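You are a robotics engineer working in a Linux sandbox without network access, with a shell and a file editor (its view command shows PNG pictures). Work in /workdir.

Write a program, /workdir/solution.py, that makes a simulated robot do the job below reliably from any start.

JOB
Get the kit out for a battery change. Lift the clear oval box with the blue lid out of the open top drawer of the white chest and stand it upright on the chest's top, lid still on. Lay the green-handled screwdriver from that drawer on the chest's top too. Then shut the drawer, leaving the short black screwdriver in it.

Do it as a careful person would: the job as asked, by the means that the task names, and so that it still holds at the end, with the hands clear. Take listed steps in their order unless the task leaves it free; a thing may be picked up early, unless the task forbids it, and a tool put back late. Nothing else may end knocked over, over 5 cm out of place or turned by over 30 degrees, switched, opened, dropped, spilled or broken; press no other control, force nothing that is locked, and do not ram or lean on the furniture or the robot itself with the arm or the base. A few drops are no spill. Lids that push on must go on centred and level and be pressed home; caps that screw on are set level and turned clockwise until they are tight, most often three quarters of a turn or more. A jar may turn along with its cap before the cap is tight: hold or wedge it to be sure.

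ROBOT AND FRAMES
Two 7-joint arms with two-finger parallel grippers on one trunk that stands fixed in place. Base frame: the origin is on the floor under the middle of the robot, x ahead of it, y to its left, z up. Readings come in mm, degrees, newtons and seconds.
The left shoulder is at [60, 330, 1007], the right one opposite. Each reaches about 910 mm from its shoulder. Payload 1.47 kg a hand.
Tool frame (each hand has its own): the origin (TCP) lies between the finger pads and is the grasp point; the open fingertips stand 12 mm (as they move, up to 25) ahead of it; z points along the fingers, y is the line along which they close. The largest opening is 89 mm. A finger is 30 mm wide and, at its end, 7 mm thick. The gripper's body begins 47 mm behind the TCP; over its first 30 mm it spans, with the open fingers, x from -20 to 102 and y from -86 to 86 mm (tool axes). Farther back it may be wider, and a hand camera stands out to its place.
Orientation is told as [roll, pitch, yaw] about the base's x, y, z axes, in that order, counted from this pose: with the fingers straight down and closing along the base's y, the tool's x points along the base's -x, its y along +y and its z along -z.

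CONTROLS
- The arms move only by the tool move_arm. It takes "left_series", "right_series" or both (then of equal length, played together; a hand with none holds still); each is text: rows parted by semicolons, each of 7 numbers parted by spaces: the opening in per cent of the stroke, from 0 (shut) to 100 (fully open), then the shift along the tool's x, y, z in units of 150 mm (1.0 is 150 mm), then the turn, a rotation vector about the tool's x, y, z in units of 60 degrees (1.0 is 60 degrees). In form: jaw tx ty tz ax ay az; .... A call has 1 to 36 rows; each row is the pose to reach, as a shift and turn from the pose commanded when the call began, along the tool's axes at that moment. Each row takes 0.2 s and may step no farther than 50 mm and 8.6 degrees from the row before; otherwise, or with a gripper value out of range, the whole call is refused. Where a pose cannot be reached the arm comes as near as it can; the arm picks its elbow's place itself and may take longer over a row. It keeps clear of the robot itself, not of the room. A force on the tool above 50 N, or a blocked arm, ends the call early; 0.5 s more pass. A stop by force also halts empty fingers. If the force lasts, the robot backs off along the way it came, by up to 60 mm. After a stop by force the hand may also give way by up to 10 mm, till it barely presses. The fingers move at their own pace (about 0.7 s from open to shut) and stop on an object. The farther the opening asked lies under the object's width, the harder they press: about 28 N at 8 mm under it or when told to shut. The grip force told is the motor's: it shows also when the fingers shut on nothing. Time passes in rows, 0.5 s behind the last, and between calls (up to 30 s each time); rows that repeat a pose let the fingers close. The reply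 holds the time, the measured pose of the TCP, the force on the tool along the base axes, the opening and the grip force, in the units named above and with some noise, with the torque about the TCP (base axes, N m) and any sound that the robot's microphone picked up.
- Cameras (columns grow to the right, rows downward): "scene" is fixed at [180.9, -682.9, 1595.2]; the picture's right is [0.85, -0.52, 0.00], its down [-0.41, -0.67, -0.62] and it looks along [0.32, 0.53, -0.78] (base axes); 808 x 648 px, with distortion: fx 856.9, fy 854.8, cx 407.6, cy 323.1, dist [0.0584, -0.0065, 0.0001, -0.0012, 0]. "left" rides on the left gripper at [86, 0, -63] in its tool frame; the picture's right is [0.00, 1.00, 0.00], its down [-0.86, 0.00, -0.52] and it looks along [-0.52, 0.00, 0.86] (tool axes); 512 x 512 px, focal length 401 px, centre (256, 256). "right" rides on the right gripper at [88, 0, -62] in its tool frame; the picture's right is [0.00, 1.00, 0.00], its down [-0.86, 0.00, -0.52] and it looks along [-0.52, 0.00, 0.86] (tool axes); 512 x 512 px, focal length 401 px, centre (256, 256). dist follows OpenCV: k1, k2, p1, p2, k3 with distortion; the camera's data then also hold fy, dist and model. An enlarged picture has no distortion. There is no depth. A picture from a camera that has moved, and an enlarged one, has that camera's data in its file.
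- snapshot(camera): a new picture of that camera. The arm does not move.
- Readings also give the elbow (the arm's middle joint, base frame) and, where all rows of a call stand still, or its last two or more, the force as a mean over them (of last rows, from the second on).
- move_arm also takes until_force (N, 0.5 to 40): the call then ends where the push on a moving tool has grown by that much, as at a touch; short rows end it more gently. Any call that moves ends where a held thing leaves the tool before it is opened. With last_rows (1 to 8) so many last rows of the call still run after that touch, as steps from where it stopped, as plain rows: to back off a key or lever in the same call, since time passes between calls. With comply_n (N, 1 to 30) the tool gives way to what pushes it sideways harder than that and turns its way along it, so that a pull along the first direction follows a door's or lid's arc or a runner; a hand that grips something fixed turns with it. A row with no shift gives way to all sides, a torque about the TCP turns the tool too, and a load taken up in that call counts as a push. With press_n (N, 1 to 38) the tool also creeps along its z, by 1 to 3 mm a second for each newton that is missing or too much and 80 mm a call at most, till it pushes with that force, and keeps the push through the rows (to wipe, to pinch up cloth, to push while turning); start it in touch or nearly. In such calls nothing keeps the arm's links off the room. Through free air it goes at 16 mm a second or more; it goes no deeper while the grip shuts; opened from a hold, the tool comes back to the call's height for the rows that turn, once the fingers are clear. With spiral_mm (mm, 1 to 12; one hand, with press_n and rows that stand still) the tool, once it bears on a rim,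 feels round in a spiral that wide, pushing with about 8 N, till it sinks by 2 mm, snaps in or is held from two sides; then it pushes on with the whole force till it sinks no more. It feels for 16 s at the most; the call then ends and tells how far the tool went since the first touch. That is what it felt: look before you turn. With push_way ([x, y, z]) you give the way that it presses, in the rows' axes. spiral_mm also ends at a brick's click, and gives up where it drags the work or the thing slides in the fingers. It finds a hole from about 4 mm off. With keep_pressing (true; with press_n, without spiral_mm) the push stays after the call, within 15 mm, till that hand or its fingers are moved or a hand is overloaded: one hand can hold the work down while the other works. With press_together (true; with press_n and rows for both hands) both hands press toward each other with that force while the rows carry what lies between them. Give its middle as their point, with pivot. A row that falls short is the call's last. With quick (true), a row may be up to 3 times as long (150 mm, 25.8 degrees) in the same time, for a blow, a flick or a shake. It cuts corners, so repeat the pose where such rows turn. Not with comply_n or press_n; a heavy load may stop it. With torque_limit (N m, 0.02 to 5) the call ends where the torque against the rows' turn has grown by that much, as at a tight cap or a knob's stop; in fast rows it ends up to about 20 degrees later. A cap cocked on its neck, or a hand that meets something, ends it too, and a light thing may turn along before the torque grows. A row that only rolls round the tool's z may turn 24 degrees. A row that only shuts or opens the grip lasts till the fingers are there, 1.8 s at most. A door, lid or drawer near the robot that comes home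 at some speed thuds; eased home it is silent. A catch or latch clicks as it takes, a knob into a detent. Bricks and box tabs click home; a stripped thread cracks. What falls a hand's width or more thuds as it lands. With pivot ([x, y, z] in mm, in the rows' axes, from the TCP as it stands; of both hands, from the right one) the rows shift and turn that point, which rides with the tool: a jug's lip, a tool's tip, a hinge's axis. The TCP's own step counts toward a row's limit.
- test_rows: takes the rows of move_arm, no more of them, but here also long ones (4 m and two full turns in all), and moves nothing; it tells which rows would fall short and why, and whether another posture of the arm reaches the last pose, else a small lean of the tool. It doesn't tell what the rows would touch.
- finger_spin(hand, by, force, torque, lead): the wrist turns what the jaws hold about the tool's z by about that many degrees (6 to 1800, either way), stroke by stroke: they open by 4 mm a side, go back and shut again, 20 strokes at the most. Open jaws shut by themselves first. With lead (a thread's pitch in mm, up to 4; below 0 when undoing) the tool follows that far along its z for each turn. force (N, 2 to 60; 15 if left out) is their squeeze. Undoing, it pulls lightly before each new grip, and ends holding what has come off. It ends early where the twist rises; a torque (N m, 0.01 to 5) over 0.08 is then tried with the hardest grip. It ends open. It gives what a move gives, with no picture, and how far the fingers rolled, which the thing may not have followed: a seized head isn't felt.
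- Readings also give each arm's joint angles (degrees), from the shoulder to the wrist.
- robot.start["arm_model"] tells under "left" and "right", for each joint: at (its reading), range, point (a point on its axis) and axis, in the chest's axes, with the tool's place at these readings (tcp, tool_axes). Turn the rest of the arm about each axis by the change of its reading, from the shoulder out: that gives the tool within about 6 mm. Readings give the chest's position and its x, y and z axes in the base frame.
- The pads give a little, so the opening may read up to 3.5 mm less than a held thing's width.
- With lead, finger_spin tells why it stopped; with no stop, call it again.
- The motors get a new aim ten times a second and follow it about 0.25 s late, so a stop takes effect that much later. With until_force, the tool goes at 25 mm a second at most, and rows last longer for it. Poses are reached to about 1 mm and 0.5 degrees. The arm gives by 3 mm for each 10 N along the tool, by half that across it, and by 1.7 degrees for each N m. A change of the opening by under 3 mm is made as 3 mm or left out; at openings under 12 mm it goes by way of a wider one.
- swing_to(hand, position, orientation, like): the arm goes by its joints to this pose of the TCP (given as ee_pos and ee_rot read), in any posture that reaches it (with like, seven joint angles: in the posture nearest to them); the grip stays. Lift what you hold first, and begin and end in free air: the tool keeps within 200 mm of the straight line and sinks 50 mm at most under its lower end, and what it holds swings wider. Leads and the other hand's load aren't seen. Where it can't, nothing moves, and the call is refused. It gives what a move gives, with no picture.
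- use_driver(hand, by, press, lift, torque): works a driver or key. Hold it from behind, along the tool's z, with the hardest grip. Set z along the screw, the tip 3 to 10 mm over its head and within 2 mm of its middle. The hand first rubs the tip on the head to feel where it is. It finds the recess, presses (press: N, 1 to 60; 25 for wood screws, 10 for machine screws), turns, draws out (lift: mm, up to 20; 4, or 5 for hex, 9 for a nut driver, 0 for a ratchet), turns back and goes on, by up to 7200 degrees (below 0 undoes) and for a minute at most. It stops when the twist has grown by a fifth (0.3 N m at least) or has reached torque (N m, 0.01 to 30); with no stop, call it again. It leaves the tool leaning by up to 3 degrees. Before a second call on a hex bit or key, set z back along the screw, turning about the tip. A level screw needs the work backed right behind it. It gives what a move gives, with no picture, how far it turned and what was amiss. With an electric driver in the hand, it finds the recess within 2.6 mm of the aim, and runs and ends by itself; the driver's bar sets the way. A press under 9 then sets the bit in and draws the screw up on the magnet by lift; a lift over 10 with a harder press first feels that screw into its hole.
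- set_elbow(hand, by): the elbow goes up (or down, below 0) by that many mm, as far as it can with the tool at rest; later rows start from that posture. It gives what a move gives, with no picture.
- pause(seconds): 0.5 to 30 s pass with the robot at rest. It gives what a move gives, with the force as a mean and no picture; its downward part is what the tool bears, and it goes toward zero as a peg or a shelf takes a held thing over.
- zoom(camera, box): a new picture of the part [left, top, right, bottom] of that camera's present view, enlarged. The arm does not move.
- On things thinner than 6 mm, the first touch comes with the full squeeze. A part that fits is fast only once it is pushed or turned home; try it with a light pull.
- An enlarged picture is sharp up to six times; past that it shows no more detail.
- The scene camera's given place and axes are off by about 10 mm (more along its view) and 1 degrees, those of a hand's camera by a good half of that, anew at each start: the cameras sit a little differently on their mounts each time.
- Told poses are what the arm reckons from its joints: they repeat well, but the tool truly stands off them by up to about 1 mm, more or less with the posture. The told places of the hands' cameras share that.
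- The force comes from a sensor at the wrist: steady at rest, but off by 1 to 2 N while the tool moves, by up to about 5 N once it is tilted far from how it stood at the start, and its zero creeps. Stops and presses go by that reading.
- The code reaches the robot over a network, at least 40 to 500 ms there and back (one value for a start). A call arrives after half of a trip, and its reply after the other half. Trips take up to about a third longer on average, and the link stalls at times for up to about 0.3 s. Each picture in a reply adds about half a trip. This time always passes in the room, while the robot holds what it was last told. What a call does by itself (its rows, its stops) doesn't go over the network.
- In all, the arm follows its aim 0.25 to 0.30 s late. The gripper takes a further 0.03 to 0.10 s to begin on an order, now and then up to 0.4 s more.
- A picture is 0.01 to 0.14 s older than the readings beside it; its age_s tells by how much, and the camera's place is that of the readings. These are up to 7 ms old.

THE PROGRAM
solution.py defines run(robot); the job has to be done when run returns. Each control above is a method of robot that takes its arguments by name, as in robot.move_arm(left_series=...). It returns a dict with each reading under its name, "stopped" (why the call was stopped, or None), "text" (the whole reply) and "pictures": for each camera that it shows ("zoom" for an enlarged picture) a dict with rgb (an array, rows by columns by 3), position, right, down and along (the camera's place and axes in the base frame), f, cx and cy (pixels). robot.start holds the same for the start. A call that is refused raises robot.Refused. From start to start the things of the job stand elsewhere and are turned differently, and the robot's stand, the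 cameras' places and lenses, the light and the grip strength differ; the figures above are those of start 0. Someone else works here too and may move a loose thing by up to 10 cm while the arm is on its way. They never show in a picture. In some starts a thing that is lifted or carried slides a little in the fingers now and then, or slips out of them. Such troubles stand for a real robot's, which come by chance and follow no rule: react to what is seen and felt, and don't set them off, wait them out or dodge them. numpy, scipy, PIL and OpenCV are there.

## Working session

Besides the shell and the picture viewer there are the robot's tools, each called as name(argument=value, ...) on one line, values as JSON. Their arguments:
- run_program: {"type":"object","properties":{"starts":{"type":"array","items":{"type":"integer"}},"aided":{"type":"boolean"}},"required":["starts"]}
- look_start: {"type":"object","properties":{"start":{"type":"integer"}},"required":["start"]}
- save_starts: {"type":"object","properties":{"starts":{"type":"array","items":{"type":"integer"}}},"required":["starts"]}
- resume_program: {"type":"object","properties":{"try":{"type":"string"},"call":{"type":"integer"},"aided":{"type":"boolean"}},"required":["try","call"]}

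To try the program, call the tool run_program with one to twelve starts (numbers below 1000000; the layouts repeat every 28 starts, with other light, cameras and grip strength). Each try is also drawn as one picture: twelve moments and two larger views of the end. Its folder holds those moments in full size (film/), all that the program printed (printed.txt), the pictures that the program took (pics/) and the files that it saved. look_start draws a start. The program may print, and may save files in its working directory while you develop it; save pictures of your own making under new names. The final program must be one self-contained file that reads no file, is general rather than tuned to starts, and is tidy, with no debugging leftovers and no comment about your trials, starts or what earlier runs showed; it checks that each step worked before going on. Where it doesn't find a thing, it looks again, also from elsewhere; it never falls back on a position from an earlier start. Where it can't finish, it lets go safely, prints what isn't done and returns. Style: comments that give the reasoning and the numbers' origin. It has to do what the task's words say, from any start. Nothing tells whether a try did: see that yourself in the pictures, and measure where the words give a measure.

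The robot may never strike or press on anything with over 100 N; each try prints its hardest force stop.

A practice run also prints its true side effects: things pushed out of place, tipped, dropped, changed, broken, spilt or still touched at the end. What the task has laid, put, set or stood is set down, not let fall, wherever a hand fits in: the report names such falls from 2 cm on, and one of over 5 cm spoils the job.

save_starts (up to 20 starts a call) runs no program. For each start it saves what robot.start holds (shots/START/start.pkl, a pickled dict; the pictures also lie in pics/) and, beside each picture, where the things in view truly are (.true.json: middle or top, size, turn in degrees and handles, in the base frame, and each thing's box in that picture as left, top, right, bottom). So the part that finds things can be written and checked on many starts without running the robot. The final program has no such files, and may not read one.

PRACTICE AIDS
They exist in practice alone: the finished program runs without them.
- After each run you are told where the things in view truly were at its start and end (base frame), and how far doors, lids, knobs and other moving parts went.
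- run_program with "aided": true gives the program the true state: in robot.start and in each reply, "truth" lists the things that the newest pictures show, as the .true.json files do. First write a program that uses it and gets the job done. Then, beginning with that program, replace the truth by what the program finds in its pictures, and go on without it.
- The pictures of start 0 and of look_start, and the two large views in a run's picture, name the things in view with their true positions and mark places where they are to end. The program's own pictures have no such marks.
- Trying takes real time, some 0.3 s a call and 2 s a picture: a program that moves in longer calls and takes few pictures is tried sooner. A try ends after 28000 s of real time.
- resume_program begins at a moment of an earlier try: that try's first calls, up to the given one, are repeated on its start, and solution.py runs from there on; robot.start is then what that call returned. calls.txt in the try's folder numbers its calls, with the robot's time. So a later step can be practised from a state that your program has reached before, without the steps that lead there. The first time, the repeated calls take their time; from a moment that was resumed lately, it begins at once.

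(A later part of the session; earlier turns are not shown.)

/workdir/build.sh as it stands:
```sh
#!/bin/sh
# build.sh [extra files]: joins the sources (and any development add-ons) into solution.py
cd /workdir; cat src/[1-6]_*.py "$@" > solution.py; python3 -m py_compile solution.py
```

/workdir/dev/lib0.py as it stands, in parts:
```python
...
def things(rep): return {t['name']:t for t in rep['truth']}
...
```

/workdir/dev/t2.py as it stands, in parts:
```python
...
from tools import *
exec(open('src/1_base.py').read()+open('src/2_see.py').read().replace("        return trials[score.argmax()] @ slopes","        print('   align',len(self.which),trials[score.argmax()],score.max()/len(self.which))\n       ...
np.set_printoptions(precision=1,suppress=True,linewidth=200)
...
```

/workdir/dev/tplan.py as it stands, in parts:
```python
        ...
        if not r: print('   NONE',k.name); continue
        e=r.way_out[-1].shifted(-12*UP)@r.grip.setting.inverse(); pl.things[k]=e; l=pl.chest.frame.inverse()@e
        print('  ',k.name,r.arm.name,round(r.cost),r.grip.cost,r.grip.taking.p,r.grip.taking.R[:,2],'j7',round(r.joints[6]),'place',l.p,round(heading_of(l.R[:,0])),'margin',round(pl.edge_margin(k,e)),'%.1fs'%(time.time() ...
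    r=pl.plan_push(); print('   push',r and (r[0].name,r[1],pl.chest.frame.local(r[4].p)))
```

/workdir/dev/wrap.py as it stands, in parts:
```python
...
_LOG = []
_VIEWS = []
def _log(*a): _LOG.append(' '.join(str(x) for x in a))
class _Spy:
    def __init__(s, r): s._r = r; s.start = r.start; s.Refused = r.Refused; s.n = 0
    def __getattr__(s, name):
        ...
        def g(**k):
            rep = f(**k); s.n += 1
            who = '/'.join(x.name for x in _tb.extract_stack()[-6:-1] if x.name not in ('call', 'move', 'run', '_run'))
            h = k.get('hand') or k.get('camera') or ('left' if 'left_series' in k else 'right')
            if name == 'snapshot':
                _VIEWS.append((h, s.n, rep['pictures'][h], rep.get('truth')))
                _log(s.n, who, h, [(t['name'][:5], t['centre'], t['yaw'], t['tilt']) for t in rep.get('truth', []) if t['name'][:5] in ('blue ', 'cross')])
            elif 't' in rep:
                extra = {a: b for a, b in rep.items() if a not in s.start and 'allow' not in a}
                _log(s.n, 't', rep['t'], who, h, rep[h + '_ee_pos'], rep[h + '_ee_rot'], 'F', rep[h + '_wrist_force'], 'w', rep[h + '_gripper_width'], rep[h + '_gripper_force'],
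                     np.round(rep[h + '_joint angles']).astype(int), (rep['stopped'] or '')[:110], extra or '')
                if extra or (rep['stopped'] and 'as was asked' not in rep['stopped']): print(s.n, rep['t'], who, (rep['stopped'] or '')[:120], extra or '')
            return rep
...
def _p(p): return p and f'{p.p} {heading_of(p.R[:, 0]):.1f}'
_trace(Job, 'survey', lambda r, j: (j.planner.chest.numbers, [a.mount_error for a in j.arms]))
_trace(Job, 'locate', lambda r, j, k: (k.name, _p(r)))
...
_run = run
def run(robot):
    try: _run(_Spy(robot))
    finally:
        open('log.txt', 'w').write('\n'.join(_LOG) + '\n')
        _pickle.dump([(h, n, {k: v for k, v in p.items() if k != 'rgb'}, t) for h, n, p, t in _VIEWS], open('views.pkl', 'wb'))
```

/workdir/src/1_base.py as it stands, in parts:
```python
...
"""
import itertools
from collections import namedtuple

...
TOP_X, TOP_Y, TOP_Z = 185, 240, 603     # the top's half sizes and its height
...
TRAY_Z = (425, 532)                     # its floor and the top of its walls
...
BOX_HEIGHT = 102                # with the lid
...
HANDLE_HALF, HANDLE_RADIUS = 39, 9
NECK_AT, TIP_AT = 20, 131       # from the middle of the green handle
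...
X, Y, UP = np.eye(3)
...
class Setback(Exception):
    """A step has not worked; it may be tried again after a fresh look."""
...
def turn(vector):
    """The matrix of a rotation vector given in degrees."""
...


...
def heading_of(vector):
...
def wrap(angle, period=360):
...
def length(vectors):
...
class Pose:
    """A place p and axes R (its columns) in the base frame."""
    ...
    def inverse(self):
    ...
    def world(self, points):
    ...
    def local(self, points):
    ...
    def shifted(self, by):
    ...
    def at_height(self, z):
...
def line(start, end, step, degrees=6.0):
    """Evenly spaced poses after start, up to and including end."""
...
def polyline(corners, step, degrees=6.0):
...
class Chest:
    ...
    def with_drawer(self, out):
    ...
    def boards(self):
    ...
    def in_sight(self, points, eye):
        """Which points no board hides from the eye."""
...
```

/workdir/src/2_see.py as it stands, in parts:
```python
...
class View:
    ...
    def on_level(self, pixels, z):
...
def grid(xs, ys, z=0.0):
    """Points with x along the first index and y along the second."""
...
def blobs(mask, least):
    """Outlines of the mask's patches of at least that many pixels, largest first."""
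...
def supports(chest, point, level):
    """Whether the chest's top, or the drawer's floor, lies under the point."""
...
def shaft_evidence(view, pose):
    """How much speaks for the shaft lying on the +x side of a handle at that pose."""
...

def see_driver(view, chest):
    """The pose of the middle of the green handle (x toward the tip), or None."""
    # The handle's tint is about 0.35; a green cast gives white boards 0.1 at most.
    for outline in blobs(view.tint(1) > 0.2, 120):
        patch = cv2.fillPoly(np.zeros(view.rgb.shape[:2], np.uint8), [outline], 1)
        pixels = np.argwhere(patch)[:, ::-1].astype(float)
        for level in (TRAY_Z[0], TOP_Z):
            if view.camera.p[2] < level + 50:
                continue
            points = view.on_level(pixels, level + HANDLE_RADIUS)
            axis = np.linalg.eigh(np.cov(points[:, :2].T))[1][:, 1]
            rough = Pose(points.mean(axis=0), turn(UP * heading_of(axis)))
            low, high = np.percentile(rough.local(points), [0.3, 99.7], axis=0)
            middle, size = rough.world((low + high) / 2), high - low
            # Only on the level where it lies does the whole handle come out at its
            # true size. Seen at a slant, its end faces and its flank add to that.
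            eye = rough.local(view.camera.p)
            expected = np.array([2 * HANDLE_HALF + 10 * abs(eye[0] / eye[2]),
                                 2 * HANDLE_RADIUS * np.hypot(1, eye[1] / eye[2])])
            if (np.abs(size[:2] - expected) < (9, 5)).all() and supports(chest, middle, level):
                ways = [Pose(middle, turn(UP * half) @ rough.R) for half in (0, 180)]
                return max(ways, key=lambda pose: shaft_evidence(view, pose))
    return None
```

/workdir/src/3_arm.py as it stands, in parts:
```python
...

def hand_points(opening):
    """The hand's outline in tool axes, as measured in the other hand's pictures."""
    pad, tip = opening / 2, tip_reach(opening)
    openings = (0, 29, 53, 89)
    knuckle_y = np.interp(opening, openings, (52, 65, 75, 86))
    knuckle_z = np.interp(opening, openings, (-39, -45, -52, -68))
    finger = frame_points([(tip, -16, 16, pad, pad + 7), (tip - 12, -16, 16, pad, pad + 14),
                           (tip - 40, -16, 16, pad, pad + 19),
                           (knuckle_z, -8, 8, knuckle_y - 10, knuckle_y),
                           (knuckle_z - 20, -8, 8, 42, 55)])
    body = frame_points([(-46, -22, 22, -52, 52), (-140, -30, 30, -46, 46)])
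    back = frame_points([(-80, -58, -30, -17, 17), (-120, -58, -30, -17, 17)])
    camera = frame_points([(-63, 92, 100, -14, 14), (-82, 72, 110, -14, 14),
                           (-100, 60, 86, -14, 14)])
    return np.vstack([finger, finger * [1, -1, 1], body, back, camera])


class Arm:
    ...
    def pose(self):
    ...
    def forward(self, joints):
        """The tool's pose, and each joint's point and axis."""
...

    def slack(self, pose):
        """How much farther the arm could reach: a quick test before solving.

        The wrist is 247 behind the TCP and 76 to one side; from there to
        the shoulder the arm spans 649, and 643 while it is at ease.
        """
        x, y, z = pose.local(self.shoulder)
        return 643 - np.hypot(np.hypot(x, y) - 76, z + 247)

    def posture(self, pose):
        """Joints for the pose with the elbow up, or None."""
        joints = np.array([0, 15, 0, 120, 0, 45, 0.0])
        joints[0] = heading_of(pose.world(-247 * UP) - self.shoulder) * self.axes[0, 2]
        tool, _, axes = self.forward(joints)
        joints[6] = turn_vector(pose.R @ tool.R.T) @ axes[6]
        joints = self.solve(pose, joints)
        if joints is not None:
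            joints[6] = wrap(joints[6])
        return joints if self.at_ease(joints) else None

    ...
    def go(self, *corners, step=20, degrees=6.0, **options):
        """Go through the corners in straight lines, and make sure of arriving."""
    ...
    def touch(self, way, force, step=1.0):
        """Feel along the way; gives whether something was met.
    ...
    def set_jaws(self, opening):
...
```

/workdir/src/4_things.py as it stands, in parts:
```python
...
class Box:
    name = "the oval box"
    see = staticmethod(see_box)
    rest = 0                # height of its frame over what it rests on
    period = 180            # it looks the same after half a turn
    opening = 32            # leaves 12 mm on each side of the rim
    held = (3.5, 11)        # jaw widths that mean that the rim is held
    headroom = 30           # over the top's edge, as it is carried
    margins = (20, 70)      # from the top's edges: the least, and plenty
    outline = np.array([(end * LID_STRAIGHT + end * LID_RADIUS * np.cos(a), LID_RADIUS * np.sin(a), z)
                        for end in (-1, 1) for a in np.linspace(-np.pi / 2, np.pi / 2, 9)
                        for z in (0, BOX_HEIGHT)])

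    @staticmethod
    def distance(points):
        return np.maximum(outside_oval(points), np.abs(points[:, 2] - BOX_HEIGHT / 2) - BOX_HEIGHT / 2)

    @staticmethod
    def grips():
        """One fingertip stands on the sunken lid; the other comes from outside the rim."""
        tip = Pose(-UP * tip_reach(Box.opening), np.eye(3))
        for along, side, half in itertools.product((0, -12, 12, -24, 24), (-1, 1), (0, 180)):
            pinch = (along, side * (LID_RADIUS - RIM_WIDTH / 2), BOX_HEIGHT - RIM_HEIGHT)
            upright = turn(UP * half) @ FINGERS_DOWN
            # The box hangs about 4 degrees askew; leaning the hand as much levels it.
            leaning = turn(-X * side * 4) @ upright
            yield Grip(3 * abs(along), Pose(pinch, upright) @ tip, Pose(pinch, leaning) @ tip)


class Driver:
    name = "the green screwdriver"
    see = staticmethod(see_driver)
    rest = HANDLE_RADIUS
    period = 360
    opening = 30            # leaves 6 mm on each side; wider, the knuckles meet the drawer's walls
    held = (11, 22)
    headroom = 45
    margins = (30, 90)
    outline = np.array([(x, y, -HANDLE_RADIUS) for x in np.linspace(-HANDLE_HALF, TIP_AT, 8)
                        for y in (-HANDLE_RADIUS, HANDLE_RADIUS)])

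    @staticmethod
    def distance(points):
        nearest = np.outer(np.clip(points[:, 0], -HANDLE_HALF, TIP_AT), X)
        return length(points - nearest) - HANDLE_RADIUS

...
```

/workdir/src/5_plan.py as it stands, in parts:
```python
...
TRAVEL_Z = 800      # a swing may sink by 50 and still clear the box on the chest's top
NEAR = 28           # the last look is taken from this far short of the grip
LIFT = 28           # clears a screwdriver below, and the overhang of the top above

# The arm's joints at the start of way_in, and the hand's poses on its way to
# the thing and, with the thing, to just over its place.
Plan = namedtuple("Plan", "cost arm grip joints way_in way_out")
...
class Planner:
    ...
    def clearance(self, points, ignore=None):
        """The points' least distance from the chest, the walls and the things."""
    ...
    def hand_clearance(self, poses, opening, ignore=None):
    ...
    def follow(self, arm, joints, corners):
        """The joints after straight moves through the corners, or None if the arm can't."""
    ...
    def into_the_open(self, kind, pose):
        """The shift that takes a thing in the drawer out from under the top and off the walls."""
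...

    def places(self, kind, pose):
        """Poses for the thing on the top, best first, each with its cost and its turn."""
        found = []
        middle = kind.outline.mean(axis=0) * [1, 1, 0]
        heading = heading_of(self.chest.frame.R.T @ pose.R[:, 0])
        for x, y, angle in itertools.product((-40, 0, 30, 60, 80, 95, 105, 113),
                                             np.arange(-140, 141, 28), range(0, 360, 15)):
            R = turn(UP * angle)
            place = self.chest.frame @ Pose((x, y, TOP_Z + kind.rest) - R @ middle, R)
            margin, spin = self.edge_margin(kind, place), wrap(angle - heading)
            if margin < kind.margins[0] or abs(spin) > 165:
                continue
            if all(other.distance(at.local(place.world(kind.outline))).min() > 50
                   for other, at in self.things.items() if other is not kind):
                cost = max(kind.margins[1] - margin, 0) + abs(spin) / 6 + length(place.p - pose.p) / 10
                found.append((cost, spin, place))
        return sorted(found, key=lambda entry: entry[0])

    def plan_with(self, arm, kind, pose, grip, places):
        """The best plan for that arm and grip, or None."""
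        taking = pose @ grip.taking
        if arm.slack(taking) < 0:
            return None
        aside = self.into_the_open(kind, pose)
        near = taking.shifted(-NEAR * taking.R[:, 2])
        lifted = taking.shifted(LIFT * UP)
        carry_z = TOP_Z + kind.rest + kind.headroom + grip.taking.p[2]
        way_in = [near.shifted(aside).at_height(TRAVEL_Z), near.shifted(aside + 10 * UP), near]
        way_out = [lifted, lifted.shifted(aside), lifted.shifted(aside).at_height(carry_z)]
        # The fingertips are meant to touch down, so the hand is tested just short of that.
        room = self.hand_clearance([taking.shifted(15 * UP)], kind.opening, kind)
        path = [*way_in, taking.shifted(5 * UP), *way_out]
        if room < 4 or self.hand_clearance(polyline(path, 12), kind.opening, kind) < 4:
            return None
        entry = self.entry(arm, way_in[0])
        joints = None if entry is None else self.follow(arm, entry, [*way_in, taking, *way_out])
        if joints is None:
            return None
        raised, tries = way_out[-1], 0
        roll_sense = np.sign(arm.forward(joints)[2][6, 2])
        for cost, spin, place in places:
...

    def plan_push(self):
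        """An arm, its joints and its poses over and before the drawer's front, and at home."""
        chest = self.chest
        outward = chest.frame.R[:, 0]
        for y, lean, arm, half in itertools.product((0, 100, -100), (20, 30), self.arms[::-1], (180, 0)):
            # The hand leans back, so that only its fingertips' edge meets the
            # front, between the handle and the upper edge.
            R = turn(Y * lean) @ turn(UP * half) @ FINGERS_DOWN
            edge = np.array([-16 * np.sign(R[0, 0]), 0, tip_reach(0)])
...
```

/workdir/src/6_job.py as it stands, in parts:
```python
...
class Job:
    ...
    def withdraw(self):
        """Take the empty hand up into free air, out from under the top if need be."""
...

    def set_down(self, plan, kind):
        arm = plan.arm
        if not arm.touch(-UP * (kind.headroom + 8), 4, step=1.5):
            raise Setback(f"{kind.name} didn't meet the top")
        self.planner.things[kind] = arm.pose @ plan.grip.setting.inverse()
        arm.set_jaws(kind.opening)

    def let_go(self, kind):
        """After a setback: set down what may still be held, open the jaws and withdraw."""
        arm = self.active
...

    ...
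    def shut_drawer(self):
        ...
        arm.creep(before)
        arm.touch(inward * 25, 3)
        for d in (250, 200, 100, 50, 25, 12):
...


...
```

```bash
cd /workdir && python3 - <<'E'
import re
def sub(path, old, new):
    s=open(path).read(); assert s.count(old)==1,(path,old[:50],s.count(old)); open(path,'w').write(s.replace(old,new))
def between(path, a, b, new):
    s=open(path).read(); i=s.index(a); j=s.index(b,i) if b else len(s); open(path,'w').write(s[:i]+new+s[j:])

between('src/2_see.py','def see_driver',None,'''def see_driver(view, chest):
    """The pose of the middle of the green handle (x toward the tip), or None."""
    # The handle's tint is about 0.35, but shade and glare pale parts of it to
    # 0.1, as much as a green cast gives the white boards. So it is outlined at
    # several tints, and the outline that comes nearest to its size is taken.
    tint = view.tint(1)
    best_misfit, best = 1, None
    for outline in (found for least in (0.2, 0.14, 0.08) for found in blobs(tint > least, 120)):
        patch = cv2.fillPoly(np.zeros(tint.shape, np.uint8), [outline], 1) > 0
        if np.percentile(tint[patch], 75) < 0.17:
            continue
        for level in (TRAY_Z[0], TOP_Z):
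            if view.camera.p[2] < level + 50:
                continue
            points = view.on_level(np.argwhere(patch)[:, ::-1], level + HANDLE_RADIUS)
            axis = np.linalg.eigh(np.cov(points[:, :2].T))[1][:, 1]
            rough = Pose(points.mean(axis=0), turn(UP * heading_of(axis)))
            low, high = np.percentile(rough.local(points), [0.3, 99.7], axis=0)
            middle = rough.world((low + high) / 2)
            # Only on the level where it lies does the whole handle come out at its
            # true size. Seen at a slant, its end faces and its flank add to that.
            eye = rough.local(view.camera.p)
            expected = np.array([2 * HANDLE_HALF + 10 * abs(eye[0] / eye[2]),
                                 2 * HANDLE_RADIUS * np.hypot(1, eye[1] / eye[2])])
            misfit = length(((high - low)[:2] - expected) / (10, 6))
            if (misfit < best_misfit and supports(chest, middle, level)
                    and chest.in_sight(middle[None], view.camera.p)[0]):
                best_misfit, best = misfit, Pose(middle, rough.R)
    if not best:
        return None
    return max((best, Pose(best.p, turn(UP * 180) @ best.R)), key=lambda pose: shaft_evidence(view, pose))


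''')

between('src/3_arm.py','    def slack(self, pose)','    def posture','''    def slack(self, pose):
        """How much farther the arm could reach: a quick test before solving.

        The wrist is 247 behind the TCP and 76 to one side; from there to
        the shoulder the arm spans 649, and 643 while it is at ease.
        """
        x, y, z = pose.local(self.shoulder).T
        return 643 - np.hypot(np.hypot(x, y) - 76, z + 247)

''')

between('src/5_plan.py','    def places(self','    def plan_push','''    def places(self, kind, pose):
        """Free places on the top: for each turn of the thing, its poses there and their costs."""
        frame = self.chest.frame
        spots = grid(np.arange(-147, TOP_X, 10), np.arange(-200, 201, 20), TOP_Z + kind.rest)
        spots = spots.reshape(-1, 3)
        for angle in range(0, 360, 15):
            R = turn(UP * angle)
            outlines = spots[:, None] + kind.outline @ R.T
            margin = ([TOP_X, TOP_Y] - np.abs(outlines[..., :2])).min(axis=(1, 2))
            gap = np.full(len(spots), np.inf)
            for other, at in self.things.items():
                if other is not kind:
                    gap = np.minimum(gap, other.distance(at.local(frame.world(outlines))).min(axis=1))
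            spin = wrap(heading_of(frame.R @ R[:, 0]) - heading_of(pose.R[:, 0]))
            # Each keeps to its own end of the top, so that the arms reach a place for both.
            cost = (np.maximum(kind.margins[1] - margin, 0) + np.maximum(60 - gap, 0) + abs(spin) / 6
                    + length(spots[:, :2] - kind.best_place) / 6)
            free = (margin >= kind.margins[0]) & (gap > 35)
            if abs(spin) < 165 and free.any():
                yield spin, frame @ Pose(spots[free], R), cost[free]

    def settings(self, arm, joints, grip, places):
        """The hand's poses at the places that seem within reach from there, best first."""
        hand, _, axes = arm.forward(joints)
        found = []
        for spin, poses, costs in places:
            hands = poses @ grip.setting
            slack = arm.slack(hands)
            sweep = heading_of((hands.p - arm.shoulder).T) - heading_of(hand.p - arm.shoulder)
            roll = joints[6] + np.sign(axes[6, 2]) * (spin - sweep)
            found += [(costs[i] + max(20 - slack[i], 0), spin, Pose(hands.p[i], hands.R))
                      for i in np.flatnonzero((slack > 0) & (np.abs(roll) < 175))]
        offered = []
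        for cost, spin, setting in sorted(found, key=lambda entry: entry[0]):
            # What is close to a pose that didn't do won't do either.
            if all(length(setting.p - p) + abs(spin - s) > 40 for s, p in offered):
                offered.append((spin, setting.p))
                yield cost, setting

    def plan_with(self, arm, kind, pose, grip, places):
        """The best plan for that arm and grip, or None."""
        taking = pose @ grip.taking
        if arm.slack(taking) < 0:
            return None
        aside = self.into_the_open(kind, pose)
        near = taking.shifted(-NEAR * taking.R[:, 2])
        lifted = taking.shifted(LIFT * UP)
        carry_z = TOP_Z + kind.rest + HEADROOM + grip.taking.p[2]
        way_in = [near.shifted(aside).at_height(TRAVEL_Z), near.shifted(aside + 10 * UP), near]
        way_out = [lifted, lifted.shifted(aside), lifted.shifted(aside).at_height(carry_z)]
        # The fingertips are meant to touch down, so the hand is tested just short of that.
        room = self.hand_clearance([taking.shifted(15 * UP)], kind.opening, kind)
        path = [*way_in, taking.shifted(5 * UP), *way_out]
        if room < 4 or self.hand_clearance(polyline(path, 12), kind.opening, kind) < 4:
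            return None
        entry = self.entry(arm, way_in[0])
        joints = None if entry is None else self.follow(arm, entry, [*way_in, taking, *way_out])
        if joints is None:
            return None
        raised = way_out[-1]
        for cost, setting in itertools.islice(self.settings(arm, joints, grip, places), 12):
            over, low = setting.shifted(HEADROOM * UP), setting.shifted(12 * UP)
            path = [raised, over, low, setting.at_height(TRAVEL_Z)]
            load = [hand @ grip.setting.inverse() for hand in line(raised, over, 15)]
            if (self.hand_clearance(polyline(path, 15), kind.opening, kind) > 8
                    and min(self.clearance(at.world(kind.outline), kind) for at in load) > 8
                    and self.follow(arm, joints, path) is not None):
                cost += grip.cost + 4 * max(14 - room, 0)
                return Plan(cost, arm, grip, entry, way_in, [*way_out, over, low])
        return None

    def plan_transfer(self, kind, pose, grips):
        """The best way to bring the thing onto the top, or None."""
        places, best = list(self.places(kind, pose)), None
        for grip in sorted(grips, key=lambda grip: grip.cost):
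            # A worse hold is worth no more than half of what it might gain in the place.
            if best and grip.cost > (best.cost + best.grip.cost) / 2:
                break
            for arm in self.arms:
                plan = self.plan_with(arm, kind, pose, grip, places)
                if plan and (not best or plan.cost < best.cost):
                    best = plan
        return best

''')
sub('src/5_plan.py','LIFT = 28           # clears a screwdriver below, and the overhang of the top above\n','LIFT = 28           # clears a screwdriver below, and the overhang of the top above\nHEADROOM = 32       # things are carried low over the top, so that one that slips doesn\'t fall far\n')
sub('src/4_things.py',"    headroom = 30           # over the top's edge, as it is carried\n","    best_place = (50, -70)  # on the top, in the chest's frame\n")
sub('src/4_things.py',"    headroom = 45\n","    best_place = (40, 120)\n")
sub('src/4_things.py',"np.abs(points[:, 2] - BOX","np.abs(points[..., 2] - BOX")
sub('src/4_things.py',"np.outer(np.clip(points[:, 0], -HANDLE_HALF, TIP_AT), X)","np.clip(points[..., :1], -HANDLE_HALF, TIP_AT) * X")
sub('src/3_arm.py','def hand_points(opening):','@functools.cache\ndef hand_points(opening):')
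sub('src/1_base.py','import itertools\n','import functools\nimport itertools\n')
E
python3 --version; time python3 dev/tplan.py $(seq 0 15) | grep -v push
```

```text
Python 3.13.15
0 views [[7, 7], [5, 7]]
   the oval box left 10 0 [  0.  -47.8 120.6] [ 0.  0. -1.] j7 0 place [ 53. -60. 603.] 75 margin 70 0.2s
   the green screwdriver right 30 0.0 [10.   0.  15.7] [ 0.  0. -1.] j7 -58 place [-17. 140. 612.] -15 margin 73 1.8s
1 views [[7, 7], [1, 7]]
   the oval box right 2 0 [  0.  -47.8 120.6] [ 0.  0. -1.] j7 -18 place [ 53. -60. 603.] 105 margin 70 0.4s
   the green screwdriver right 13 0.0 [10.   0.  15.7] [ 0.  0. -1.] j7 -101 place [-37. 120. 612.] 0 margin 91 0.1s
2 views [[7, 7], [1, 5]]
   the oval box left 45 0 [  0.   47.8 120.6] [ 0.  0. -1.] j7 -41 place [ 73.  60. 603.] -90 margin 61 0.2s
   NONE the green screwdriver
3 views [[7, 7], [0, 5]]
   the oval box left 101 0 [  0.  -47.8 120.6] [ 0.  0. -1.] j7 -8 place [103.  80. 603.] 90 margin 31 0.3s
   NONE the green screwdriver
4 views [[7, 7], [1, 7]]
   the oval box right 6 0 [  0.  -47.8 120.6] [ 0.  0. -1.] j7 -105 place [ 23. -80. 603.] -165 margin 71 0.2s
   the green screwdriver right 101 50.0 [10.  -3.4 19.1] [ 0.   0.2 -1. ] j7 -97 place [-37. 120. 612.] 0 margin 91 1.1s
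5 views [[7, 6], [5, 7]]
   the oval box left 16 0 [  0.  -47.8 120.6] [ 0.  0. -1.] j7 -11 place [ 53. -60. 603.] 105 margin 70 0.1s
   the green screwdriver right 39 24.0 [12.7  0.  20. ] [-0.4  0.  -0.9] j7 -81 place [-37. 140. 612.] 0 margin 91 1.4s
6 views [[7, 7], [0, 5]]
   the oval box left 99 0 [  0.   47.8 120.6] [ 0.  0. -1.] j7 -24 place [103.  80. 603.] -90 margin 30 0.5s
   NONE the green screwdriver
7 views [[7, 7], [5, 7]]
   the oval box left 2 0 [  0.  -47.8 120.6] [ 0.  0. -1.] j7 68 place [ 53. -60. 603.] 90 margin 80 0.3s
   the green screwdriver right 77 36.0 [14.8  0.  20.4] [-0.6  0.  -0.8] j7 -143 place [ 53. 140. 612.] 180 margin 91 2.8s
8 views [[7, 7], [1, 5]]
   the oval box left 50 0 [  0.  -47.8 120.6] [ 0.  0. -1.] j7 -10 place [ 73.  60. 603.] 90 margin 61 0.1s
   the green screwdriver left 178 51.5 [-7.7  1.9 21.9] [ 0.4 -0.1 -0.9] j7 142 place [ 113. -120.  612.] 180 margin 33 28.2s
9 views [[7, 7], [0, 7]]
   the oval box right 7 0 [  0.  -47.8 120.6] [ 0.  0. -1.] j7 -110 place [ 23. -60. 603.] 180 margin 69 0.2s
   the green screwdriver right 5 0.0 [10.   0.  15.7] [ 0.  0. -1.] j7 111 place [ 43. 120. 612.] 180 margin 97 0.1s
10 views [[7, 7], [5, 7]]
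   the oval box right 6 0 [  0.   47.8 120.6] [ 0.  0. -1.] j7 97 place [ 23. -80. 603.] -15 margin 71 0.4s
   the green screwdriver right 102 62.0 [11.2  3.9 21.9] [-0.2 -0.2 -1. ] j7 73 place [ 43. 120. 612.] -165 margin 99 0.8s
11 views [[7, 6], [5, 7]]
   the oval box left 12 0 [  0.  -47.8 120.6] [ 0.  0. -1.] j7 145 place [ 53. -60. 603.] 105 margin 70 0.1s
   the green screwdriver right 13 0.0 [10.   0.  15.7] [ 0.  0. -1.] j7 135 place [ 33. 120. 612.] -150 margin 93 0.2s
12 views [[7, 7], [5, 7]]
   the oval box right 6 0 [  0.  -47.8 120.6] [ 0.  0. -1.] j7 -115 place [ 23. -80. 603.] -150 margin 75 0.2s
   the green screwdriver right 1 0.0 [10.   0.  15.7] [ 0.  0. -1.] j7 92 place [ 43. 120. 612.] 180 margin 97 0.2s
13 views [[7, 7], [1, 7]]
   the oval box right 7 0 [  0.   47.8 120.6] [ 0.  0. -1.] j7 21 place [ 43. -40. 603.] 60 margin 70 0.3s
   the green screwdriver right 161 90.0 [28.7 -4.1 23.4] [-0.4  0.2 -0.9] j7 111 place [-17. 160. 612.] 0 margin 71 1.1s
14 views [[7, 7], [5, 7]]
   the oval box right 6 0 [  0.  -47.8 120.6] [ 0.  0. -1.] j7 -99 place [ 23. -80. 603.] -165 margin 71 0.2s
   the green screwdriver right 1 0.0 [10.   0.  15.7] [ 0.  0. -1.] j7 -106 place [ 43. 120. 612.] -165 margin 99 0.2s
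15 views [[7, 7], [0, 5]]
   the oval box left 95 0 [  0.  -47.8 120.6] [ 0.  0. -1.] j7 -47 place [103.  80. 603.] 90 margin 31 0.4s
   NONE the green screwdriver
real	2m12.249s
user	2m12.081s
sys	0m0.108s
```

```bash
cd /workdir && cat > dev/ed.py <<'E'
def sub(path, old, new):
    s=open(path).read(); assert s.count(old)==1,(path,old[:60],s.count(old)); open(path,'w').write(s.replace(old,new))
def between(path, a, b, new):
    s=open(path).read(); i=s.index(a); j=s.index(b,i) if b else len(s); open(path,'w').write(s[:i]+new+s[j:])
B,S,A,T,P,J=['/workdir/src/'+f for f in ('1_base.py','2_see.py','3_arm.py','4_things.py','5_plan.py','6_job.py')]
E
python3 - <<'E'
import sys; sys.path.insert(0,'/workdir/dev')
from ed import *
between(P,'        raised = way_out[-1]\n','    def plan_transfer','''        best = None
        cost = grip.cost + 4 * max(14 - room, 0)
        for place_cost, setting in itertools.islice(self.settings(arm, joints, grip, places), 12):
            # Where the box bars the low way, the screwdriver goes over it.
            for rise in (0, BOX_HEIGHT - 10):
                if best and best.cost <= cost + place_cost + rise / 2:
                    continue
                raised, over = way_out[-1].shifted(rise * UP), setting.shifted((HEADROOM + rise) * UP)
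                carry = [raised, over, setting.shifted(15 * UP)]
                path = [*carry, setting.at_height(TRAVEL_Z)]
                load = [hand @ grip.setting.inverse() for hand in line(raised, over, 15)]
                if (self.clearance(np.vstack([at.world(kind.outline) for at in load]), kind) > 8
                        and self.hand_clearance(polyline(path, 15), kind.opening, kind) > 8
                        and self.follow(arm, joints, [way_out[-1], *path]) is not None):
                    best = Plan(cost + place_cost + rise / 2, arm, grip, entry, way_in, way_out[:2] + carry)
        return best

''')
sub('/workdir/dev/tplan.py',"shifted(-12*UP)","shifted(-15*UP)")
sub('/workdir/dev/tplan.py',"'margin',","'z',round(r.way_out[2].p[2]),'margin',")
E
time python3 dev/tplan.py 2 3 6 8 15 | grep -v push
```

```text
2 views [[7, 7], [1, 5]]
   the oval box left 45 0 [  0.   47.8 120.6] [ 0.  0. -1.] j7 -41 place [ 73.  60. 603.] -90 z 756 margin 61 0.2s
   the green screwdriver right 80 0.0 [10.   0.  15.7] [ 0.  0. -1.] j7 0 place [-67. 120. 612.] -105 z 752 margin 75 3.5s
3 views [[7, 7], [0, 5]]
   the oval box left 101 0 [  0.  -47.8 120.6] [ 0.  0. -1.] j7 -8 place [103.  80. 603.] 90 z 756 margin 31 0.3s
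   the green screwdriver right 82 12.0 [ 8.8 -0.  18.5] [ 0.2  0.  -1. ] j7 -92 place [-47. 100. 612.] -75 z 754 margin 100 4.7s
6 views [[7, 7], [0, 5]]
   the oval box left 99 0 [  0.   47.8 120.6] [ 0.  0. -1.] j7 -24 place [103.  80. 603.] -90 z 756 margin 30 0.5s
   the green screwdriver right 97 24.0 [12.7  0.  20. ] [-0.4  0.  -0.9] j7 42 place [-47.  20. 612.] 75 z 756 margin 91 9.4s
8 views [[7, 7], [1, 5]]
   the oval box left 50 0 [  0.  -47.8 120.6] [ 0.  0. -1.] j7 -10 place [ 73.  60. 603.] 90 z 756 margin 61 0.1s
   the green screwdriver right 82 0.0 [10.   0.  15.7] [ 0.  0. -1.] j7 131 place [-77. 120. 612.] -75 z 752 margin 80 7.9s
15 views [[7, 7], [0, 5]]
   the oval box left 95 0 [  0.  -47.8 120.6] [ 0.  0. -1.] j7 -47 place [103.  80. 603.] 90 z 756 margin 31 0.4s
   the green screwdriver right 83 0.0 [10.   0.  15.7] [ 0.  0. -1.] j7 84 place [-27. 120. 612.] -120 z 752 margin 82 3.5s
real	0m32.469s
user	0m32.438s
sys	0m0.093s
```

```bash
cd /workdir && python3 - <<'E'
import sys; sys.path.insert(0,'/workdir/dev')
from ed import *
between(J,'    def set_down','    def let_go','''    def set_down(self, plan, kind):
        arm = plan.arm
        low = plan.way_out[-1]
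        if not (arm.touch(low.p - arm.pose.p, 4, step=4) or arm.touch(-25 * UP, 4, step=1.5)):
            raise Setback(f"{kind.name} didn't meet the top")
        self.planner.things[kind] = arm.pose @ plan.grip.setting.inverse()
        arm.set_jaws(kind.opening)

''')
between(J,'        arm.touch(inward * 25, 3)','def run(','''        # In its last 12 mm the drawer draws itself in; it thuds unless it gets there slowly.
        arm.go(home.shifted(-35 * inward), step=5, until_force=40)
        for force in (12, 25, 38):
            arm.touch(home.p + 12 * inward - arm.pose.p, force, step=0.8)
            if (home.p - arm.pose.p) @ inward < 4:
                break
        arm.go(home.shifted(-60 * inward), step=10)
        planner.chest = planner.chest.with_drawer(0)
        self.withdraw()
        return True


''')
W='/workdir/dev/wrap.py'
sub(W,"if a not in s.start and 'allow' not in a}","if a not in s.start and 'allow' not in a and 'mean force' not in a and not a.startswith('stopped')}")
sub(W,"(rep['stopped'] or '')[:110], extra or '')\n                if","(rep['stopped'] or '').replace('the force on the tool changed by as much as was asked; the commanded pose now lies on the row\\'s line, as far along as the tool got', 'TOUCH')[:200], extra or '')\n                if")
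sub(W,"[:120]","[:220]")
sub(W,"_VIEWS.append((h, s.n, rep['pictures'][h], rep.get('truth')))","_VIEWS.append((h, s.n, dict(rep['pictures'][h], who=who, mount=_JOB and {a.name: a.mount_error for a in _JOB[0].arms}[h], chest=_JOB and _JOB[0].planner.chest.numbers), rep.get('truth')))")
sub(W,"_VIEWS = []\n","_VIEWS = []\n_JOB = []\n")
sub(W,"lambda r, j: (j.planner","lambda r, j: _JOB.append(j) or (j.planner")
E
./build.sh dev/wrap.py
```

```text
(no output)
```

run_program(starts=[0,2,3,4,5,6,7,8], aided=true)

```text
start 0: the program crashed; ended at 183 s after 61 calls; force stops 0; side effects: none; picture: runs/008_start0/film.png
truly, at the start (base frame, mm): oval box middle [573.0, 96.0, 474.0], turned 160.0 degrees; drawer chest top top [694.0, -140.0, 603.0], turned -135.0 degrees; cross-head screwdriver middle [393.0, 36.0, 434.0], turned 100.0 degrees; top drawer middle [451.0, 104.0, 464.0], slid to 300.0 (shut 0.0, open 300.0); drawer lock middle [501.0, 323.0, 561.0], turned to -0.0 degrees (shut 0.0, open 90.0); blue box lid middle [573.0, 96.0, 521.0], turned 160.0 degrees
truly, at the end (base frame, mm): oval box middle [699.0, -59.0, 652.0], turned -150.0 degrees; drawer chest top top [694.0, -140.0, 603.0], turned -135.0 degrees; cross-head screwdriver middle [612.0, -238.0, 612.0], turned 120.0 degrees; top drawer middle [663.0, -108.0, 464.0], slid to -0.0 (shut 0.0, open 300.0)
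truly, parts that move: top drawer slides from 0 (shut) to 300 (open) mm: 300 at the start, 0 to 300 on the way, -0 at the end; drawer lock turns from 0 (shut) to 90 (open) degrees: -0 at the start, -0 to -0 on the way, -0 at the end; middle drawer slides from 0 (shut) to 300 (open) mm: 0 at the start, 0 to 0 on the way, 0 at the end
56 166.5 shut_drawer/touch  {'heard': 'thud'}
Traceback (most recent call last):
  File "solution.py", line 1199, in run
    _pickle.dump([(h, n, {k: v for k, v in p.items() if k != 'rgb'}, t) for h, n, p, t in _VIEWS], open('views.pkl', 'wb'))
    ~~~~~~~~~~~~^^^^^^^^^^^^^^^^^^^^^^^^^^^^^^^^^^^^^^^^^^^^^^^^^^^^^^^^^^^^^^^^^^^^^^^^^^^^^^^^^^^^^^^^^^^^^^^^^^^^^^^^^^^
_pickle.PicklingError: Can't pickle <class '<run_path>.Job'>: import of module '<run_path>' failed

start 2: the program crashed; ended at 194 s after 65 calls; force stops 0; side effects: none; picture: runs/008_start2/film.png
truly, at the start (base frame, mm): oval box middle [648.0, 125.0, 474.0], turned 113.0 degrees; drawer chest top top [765.0, -140.0, 603.0], turned -135.0 degrees; cross-head screwdriver middle [499.0, 10.0, 434.0], turned 39.0 degrees; top drawer middle [522.0, 104.0, 464.0], slid to 300.0 (shut 0.0, open 300.0); drawer lock middle [571.0, 323.0, 561.0], turned to -0.0 degrees (shut 0.0, open 90.0); blue box lid middle [648.0, 125.0, 521.0], turned 113.0 degrees; zinc-carbon battery middle [624.0, 153.0, 435.0], turned 121.0 degrees
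truly, at the end (base frame, mm): oval box middle [685.0, -119.0, 652.0], turned 45.0 degrees; drawer chest top top [765.0, -140.0, 603.0], turned -135.0 degrees; cross-head screwdriver middle [766.0, -242.0, 612.0], turned 60.0 degrees; top drawer middle [734.0, -108.0, 464.0], slid to -0.0 (shut 0.0, open 300.0); blue box lid middle [685.0, -119.0, 699.0], turned 45.0 degrees
truly, parts that move: top drawer slides from 0 (shut) to 300 (open) mm: 300 at the start, -0 to 300 on the way, -0 at the end; drawer lock turns from 0 (shut) to 90 (open) degrees: -0 at the start, -0 to -0 on the way, -0 at the end; middle drawer slides from 0 (shut) to 300 (open) mm: 0 at the start, 0 to 0 on the way, 0 at the end; locking bar slides from 0 (shut) to 4 (open) mm: -0 at the start, -0 to -0 on the way, -0 at the end
60 179.9 shut_drawer/touch  {'heard': 'thud'}
Traceback (most recent call last):
  File "solution.py", line 1199, in run
    _pickle.dump([(h, n, {k: v for k, v in p.items() if k != 'rgb'}, t) for h, n, p, t in _VIEWS], open('views.pkl', 'wb'))
    ~~~~~~~~~~~~^^^^^^^^^^^^^^^^^^^^^^^^^^^^^^^^^^^^^^^^^^^^^^^^^^^^^^^^^^^^^^^^^^^^^^^^^^^^^^^^^^^^^^^^^^^^^^^^^^^^^^^^^^^
_pickle.PicklingError: Can't pickle <class '<run_path>.Job'>: import of module '<run_path>' failed

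start 3: the program crashed; ended at 215 s after 62 calls; force stops 0; side effects: none; picture: runs/008_start3/film.png
truly, at the start (base frame, mm): oval box middle [649.0, 129.0, 474.0], turned -36.0 degrees; drawer chest top top [800.0, -176.0, 603.0], turned -135.0 degrees; cross-head screwdriver middle [541.0, 64.0, 434.0], turned 112.0 degrees; top drawer middle [557.0, 68.0, 464.0], slid to 300.0 (shut 0.0, open 300.0); drawer lock middle [607.0, 288.0, 561.0], turned to -0.0 degrees (shut 0.0, open 90.0); blue box lid middle [649.0, 129.0, 521.0], turned -36.0 degrees
truly, at the end (base frame, mm): oval box middle [682.0, -142.0, 652.0], turned -135.0 degrees; drawer chest top top [800.0, -176.0, 603.0], turned -135.0 degrees; cross-head screwdriver middle [785.0, -234.0, 612.0], turned 60.0 degrees; top drawer middle [769.0, -144.0, 464.0], slid to -0.0 (shut 0.0, open 300.0); blue box lid middle [682.0, -142.0, 699.0], turned -135.0 degrees
truly, parts that move: top drawer slides from 0 (shut) to 300 (open) mm: 300 at the start, -0 to 300 on the way, -0 at the end; drawer lock turns from 0 (shut) to 90 (open) degrees: -0 at the start, -0 to -0 on the way, -0 at the end; locking bar slides from 0 (shut) to 4 (open) mm: -0 at the start, -0 to -0 on the way, -0 at the end; middle drawer slides from 0 (shut) to 300 (open) mm: 0 at the start, 0 to 0 on the way, 0 at the end
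57 198.3 shut_drawer/touch  {'heard': 'thud'}
Traceback (most recent call last):
  File "solution.py", line 1199, in run
    _pickle.dump([(h, n, {k: v for k, v in p.items() if k != 'rgb'}, t) for h, n, p, t in _VIEWS], open('views.pkl', 'wb'))
    ~~~~~~~~~~~~^^^^^^^^^^^^^^^^^^^^^^^^^^^^^^^^^^^^^^^^^^^^^^^^^^^^^^^^^^^^^^^^^^^^^^^^^^^^^^^^^^^^^^^^^^^^^^^^^^^^^^^^^^^
_pickle.PicklingError: Can't pickle <class '<run_path>.Job'>: import of module '<run_path>' failed

start 4: the program crashed; ended at 195 s after 64 calls; force stops 0; side effects: none; picture: runs/008_start4/film.png
truly, at the start (base frame, mm): oval box middle [581.0, 100.0, 474.0], turned -35.0 degrees; drawer chest top top [729.0, -176.0, 603.0], turned -135.0 degrees; cross-head screwdriver middle [405.0, -31.0, 434.0], turned 134.0 degrees; top drawer middle [486.0, 68.0, 464.0], slid to 300.0 (shut 0.0, open 300.0); drawer lock middle [536.0, 288.0, 561.0], turned to -0.0 degrees (shut 0.0, open 90.0); blue box lid middle [581.0, 100.0, 521.0], turned -35.0 degrees
truly, at the end (base frame, mm): oval box middle [773.0, -100.0, 652.0], turned -30.0 degrees; drawer chest top top [729.0, -176.0, 603.0], turned -135.0 degrees; cross-head screwdriver middle [635.0, -249.0, 612.0], turned 135.0 degrees; top drawer middle [698.0, -144.0, 464.0], slid to -0.0 (shut 0.0, open 300.0)
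truly, parts that move: top drawer slides from 0 (shut) to 300 (open) mm: 300 at the start, -0 to 300 on the way, -0 at the end; drawer lock turns from 0 (shut) to 90 (open) degrees: -0 at the start, -0 to -0 on the way, -0 at the end; locking bar slides from 0 (shut) to 4 (open) mm: -0 at the start, -0 to -0 on the way, -0 at the end; middle drawer slides from 0 (shut) to 300 (open) mm: 0 at the start, 0 to 0 on the way, 0 at the end
59 180.2 shut_drawer/touch  {'heard': 'thud'}
Traceback (most recent call last):
  File "solution.py", line 1199, in run
    _pickle.dump([(h, n, {k: v for k, v in p.items() if k != 'rgb'}, t) for h, n, p, t in _VIEWS], open('views.pkl', 'wb'))
    ~~~~~~~~~~~~^^^^^^^^^^^^^^^^^^^^^^^^^^^^^^^^^^^^^^^^^^^^^^^^^^^^^^^^^^^^^^^^^^^^^^^^^^^^^^^^^^^^^^^^^^^^^^^^^^^^^^^^^^^
_pickle.PicklingError: Can't pickle <class '<run_path>.Job'>: import of module '<run_path>' failed

start 5: the program crashed; ended at 229 s after 76 calls; force stops 0; side effects: none; picture: runs/008_start5/film.png
truly, at the start (base frame, mm): oval box middle [577.0, 198.0, 474.0], turned -36.0 degrees; drawer chest top top [729.0, -105.0, 603.0], turned -135.0 degrees; cross-head screwdriver middle [527.0, 89.0, 434.0], turned 148.0 degrees; top drawer middle [486.0, 139.0, 464.0], slid to 300.0 (shut 0.0, open 300.0); drawer lock middle [536.0, 358.0, 561.0], turned to -0.0 degrees (shut 0.0, open 90.0); blue box lid middle [577.0, 198.0, 521.0], turned -36.0 degrees; zinc-carbon battery middle [543.0, 203.0, 435.0], turned -33.0 degrees
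truly, at the end (base frame, mm): oval box middle [756.0, -49.0, 652.0], turned -30.0 degrees; drawer chest top top [729.0, -105.0, 603.0], turned -135.0 degrees; cross-head screwdriver middle [622.0, -194.0, 612.0], turned 135.0 degrees; top drawer middle [698.0, -73.0, 464.0], slid to -0.0 (shut 0.0, open 300.0)
truly, parts that move: top drawer slides from 0 (shut) to 300 (open) mm: 300 at the start, -0 to 300 on the way, -0 at the end; drawer lock turns from 0 (shut) to 90 (open) degrees: -0 at the start, -0 to -0 on the way, -0 at the end; middle drawer slides from 0 (shut) to 300 (open) mm: 0 at the start, 0 to 0 on the way, 0 at the end; bottom drawer slides from 0 (shut) to 300 (open) mm: 0 at the start, 0 to 0 on the way, 0 at the end
24 65.4 bring_out/carry/go stopped in row 8 (left hand): the held thing left the tool; the commanded pose is now the measured one 
the left hand didn't arrive: stopped in row 8 (left hand): the held thing left the tool; the commanded pose is now the measured one
71 212.9 shut_drawer/touch  {'heard': 'thud'}
Traceback (most recent call last):
  File "solution.py", line 1199, in run
    _pickle.dump([(h, n, {k: v for k, v in p.items() if k != 'rgb'}, t) for h, n, p, t in _VIEWS], open('views.pkl', 'wb'))
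    ~~~~~~~~~~~~^^^^^^^^^^^^^^^^^^^^^^^^^^^^^^^^^^^^^^^^^^^^^^^^^^^^^^^^^^^^^^^^^^^^^^^^^^^^^^^^^^^^^^^^^^^^^^^^^^^^^^^^^^^
_pickle.PicklingError: Can't pickle <class '<run_path>.Job'>: import of module '<run_path>' failed

start 6: the program crashed; ended at 202 s after 62 calls; force stops 0; side effects: none; picture: runs/008_start6/film.png
truly, at the start (base frame, mm): oval box middle [632.0, 132.0, 474.0], turned 129.0 degrees; drawer chest top top [800.0, -176.0, 603.0], turned -135.0 degrees; cross-head screwdriver middle [482.0, 40.0, 434.0], turned -169.0 degrees; top drawer middle [557.0, 68.0, 464.0], slid to 300.0 (shut 0.0, open 300.0); drawer lock middle [607.0, 288.0, 561.0], turned to -0.0 degrees (shut 0.0, open 90.0); blue box lid middle [632.0, 132.0, 521.0], turned 129.0 degrees; zinc-carbon battery middle [601.0, 151.0, 435.0], turned 137.0 degrees
truly, at the end (base frame, mm): oval box middle [672.0, -157.0, 652.0], turned 45.0 degrees; drawer chest top top [800.0, -176.0, 603.0], turned -135.0 degrees; cross-head screwdriver middle [787.0, -253.0, 612.0], turned -150.0 degrees; top drawer middle [769.0, -144.0, 464.0], slid to -0.0 (shut 0.0, open 300.0); blue box lid middle [672.0, -157.0, 699.0], turned 45.0 degrees
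truly, parts that move: top drawer slides from 0 (shut) to 300 (open) mm: 300 at the start, -0 to 300 on the way, -0 at the end; drawer lock turns from 0 (shut) to 90 (open) degrees: -0 at the start, -0 to -0 on the way, -0 at the end; middle drawer slides from 0 (shut) to 300 (open) mm: 0 at the start, 0 to 0 on the way, 0 at the end
57 187.5 shut_drawer/touch  {'heard': 'thud'}
Traceback (most recent call last):
  File "solution.py", line 1199, in run
    _pickle.dump([(h, n, {k: v for k, v in p.items() if k != 'rgb'}, t) for h, n, p, t in _VIEWS], open('views.pkl', 'wb'))
    ~~~~~~~~~~~~^^^^^^^^^^^^^^^^^^^^^^^^^^^^^^^^^^^^^^^^^^^^^^^^^^^^^^^^^^^^^^^^^^^^^^^^^^^^^^^^^^^^^^^^^^^^^^^^^^^^^^^^^^^
_pickle.PicklingError: Can't pickle <class '<run_path>.Job'>: import of module '<run_path>' failed

start 7: the program crashed; ended at 203 s after 65 calls; force stops 0; side effects: none; picture: runs/008_start7/film.png
truly, at the start (base frame, mm): oval box middle [494.0, 148.0, 474.0], turned -138.0 degrees; drawer chest top top [694.0, -140.0, 603.0], turned -135.0 degrees; cross-head screwdriver middle [377.0, 7.0, 434.0], turned -7.0 degrees; top drawer middle [451.0, 104.0, 464.0], slid to 300.0 (shut 0.0, open 300.0); blue box lid middle [494.0, 148.0, 521.0], turned -138.0 degrees; drawer lock middle [501.0, 323.0, 561.0], turned to -0.0 degrees (shut 0.0, open 90.0); stubby flat screwdriver middle [451.0, -129.0, 434.0], turned -43.0 degrees
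truly, at the end (base frame, mm): oval box middle [703.0, -59.0, 652.0], turned -135.0 degrees; drawer chest top top [694.0, -140.0, 603.0], turned -135.0 degrees; cross-head screwdriver middle [590.0, -263.0, 612.0], turned -46.0 degrees; top drawer middle [663.0, -108.0, 464.0], slid to -0.0 (shut 0.0, open 300.0)
truly, parts that move: top drawer slides from 0 (shut) to 300 (open) mm: 300 at the start, -0 to 300 on the way, -0 at the end; drawer lock turns from 0 (shut) to 90 (open) degrees: -0 at the start, -0 to -0 on the way, -0 at the end; middle drawer slides from 0 (shut) to 300 (open) mm: 0 at the start, 0 to 0 on the way, 0 at the end; locking bar slides from 0 (shut) to 4 (open) mm: -0 at the start, -0 to -0 on the way, -0 at the end
60 185.5 shut_drawer/touch  {'heard': 'thud'}
Traceback (most recent call last):
  File "solution.py", line 1199, in run
    _pickle.dump([(h, n, {k: v for k, v in p.items() if k != 'rgb'}, t) for h, n, p, t in _VIEWS], open('views.pkl', 'wb'))
    ~~~~~~~~~~~~^^^^^^^^^^^^^^^^^^^^^^^^^^^^^^^^^^^^^^^^^^^^^^^^^^^^^^^^^^^^^^^^^^^^^^^^^^^^^^^^^^^^^^^^^^^^^^^^^^^^^^^^^^^
_pickle.PicklingError: Can't pickle <class '<run_path>.Job'>: import of module '<run_path>' failed

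start 8: the program crashed; ended at 219 s after 62 calls; force stops 0; side effects: none; picture: runs/008_start8/film.png
truly, at the start (base frame, mm): oval box middle [624.0, 174.0, 474.0], turned -36.0 degrees; drawer chest top top [765.0, -140.0, 603.0], turned -135.0 degrees; cross-head screwdriver middle [487.0, 74.0, 434.0], turned 87.0 degrees; top drawer middle [522.0, 104.0, 464.0], slid to 300.0 (shut 0.0, open 300.0); drawer lock middle [571.0, 323.0, 561.0], turned to -0.0 degrees (shut 0.0, open 90.0); blue box lid middle [624.0, 174.0, 521.0], turned -36.0 degrees; zinc-carbon battery middle [603.0, 194.0, 435.0], turned -38.0 degrees; zinc-carbon battery middle [590.0, 179.0, 435.0], turned -33.0 degrees; stubby flat screwdriver middle [578.0, -72.0, 434.0], turned -43.0 degrees
truly, at the end (base frame, mm): oval box middle [687.0, -115.0, 652.0], turned -135.0 degrees; drawer chest top top [765.0, -140.0, 603.0], turned -135.0 degrees; cross-head screwdriver middle [787.0, -206.0, 612.0], turned 60.0 degrees; top drawer middle [734.0, -108.0, 464.0], slid to -0.0 (shut 0.0, open 300.0); blue box lid middle [687.0, -115.0, 699.0], turned -135.0 degrees
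truly, parts that move: top drawer slides from 0 (shut) to 300 (open) mm: 300 at the start, 0 to 300 on the way, -0 at the end; drawer lock turns from 0 (shut) to 90 (open) degrees: -0 at the start, -0 to -0 on the way, -0 at the end; middle drawer slides from 0 (shut) to 300 (open) mm: 0 at the start, 0 to 0 on the way, 0 at the end
57 202.5 shut_drawer/touch  {'heard': 'thud'}
Traceback (most recent call last):
  File "solution.py", line 1199, in run
    _pickle.dump([(h, n, {k: v for k, v in p.items() if k != 'rgb'}, t) for h, n, p, t in _VIEWS], open('views.pkl', 'wb'))
    ~~~~~~~~~~~~^^^^^^^^^^^^^^^^^^^^^^^^^^^^^^^^^^^^^^^^^^^^^^^^^^^^^^^^^^^^^^^^^^^^^^^^^^^^^^^^^^^^^^^^^^^^^^^^^^^^^^^^^^^
_pickle.PicklingError: Can't pickle <class '<run_path>.Job'>: import of module '<run_path>' failed
```

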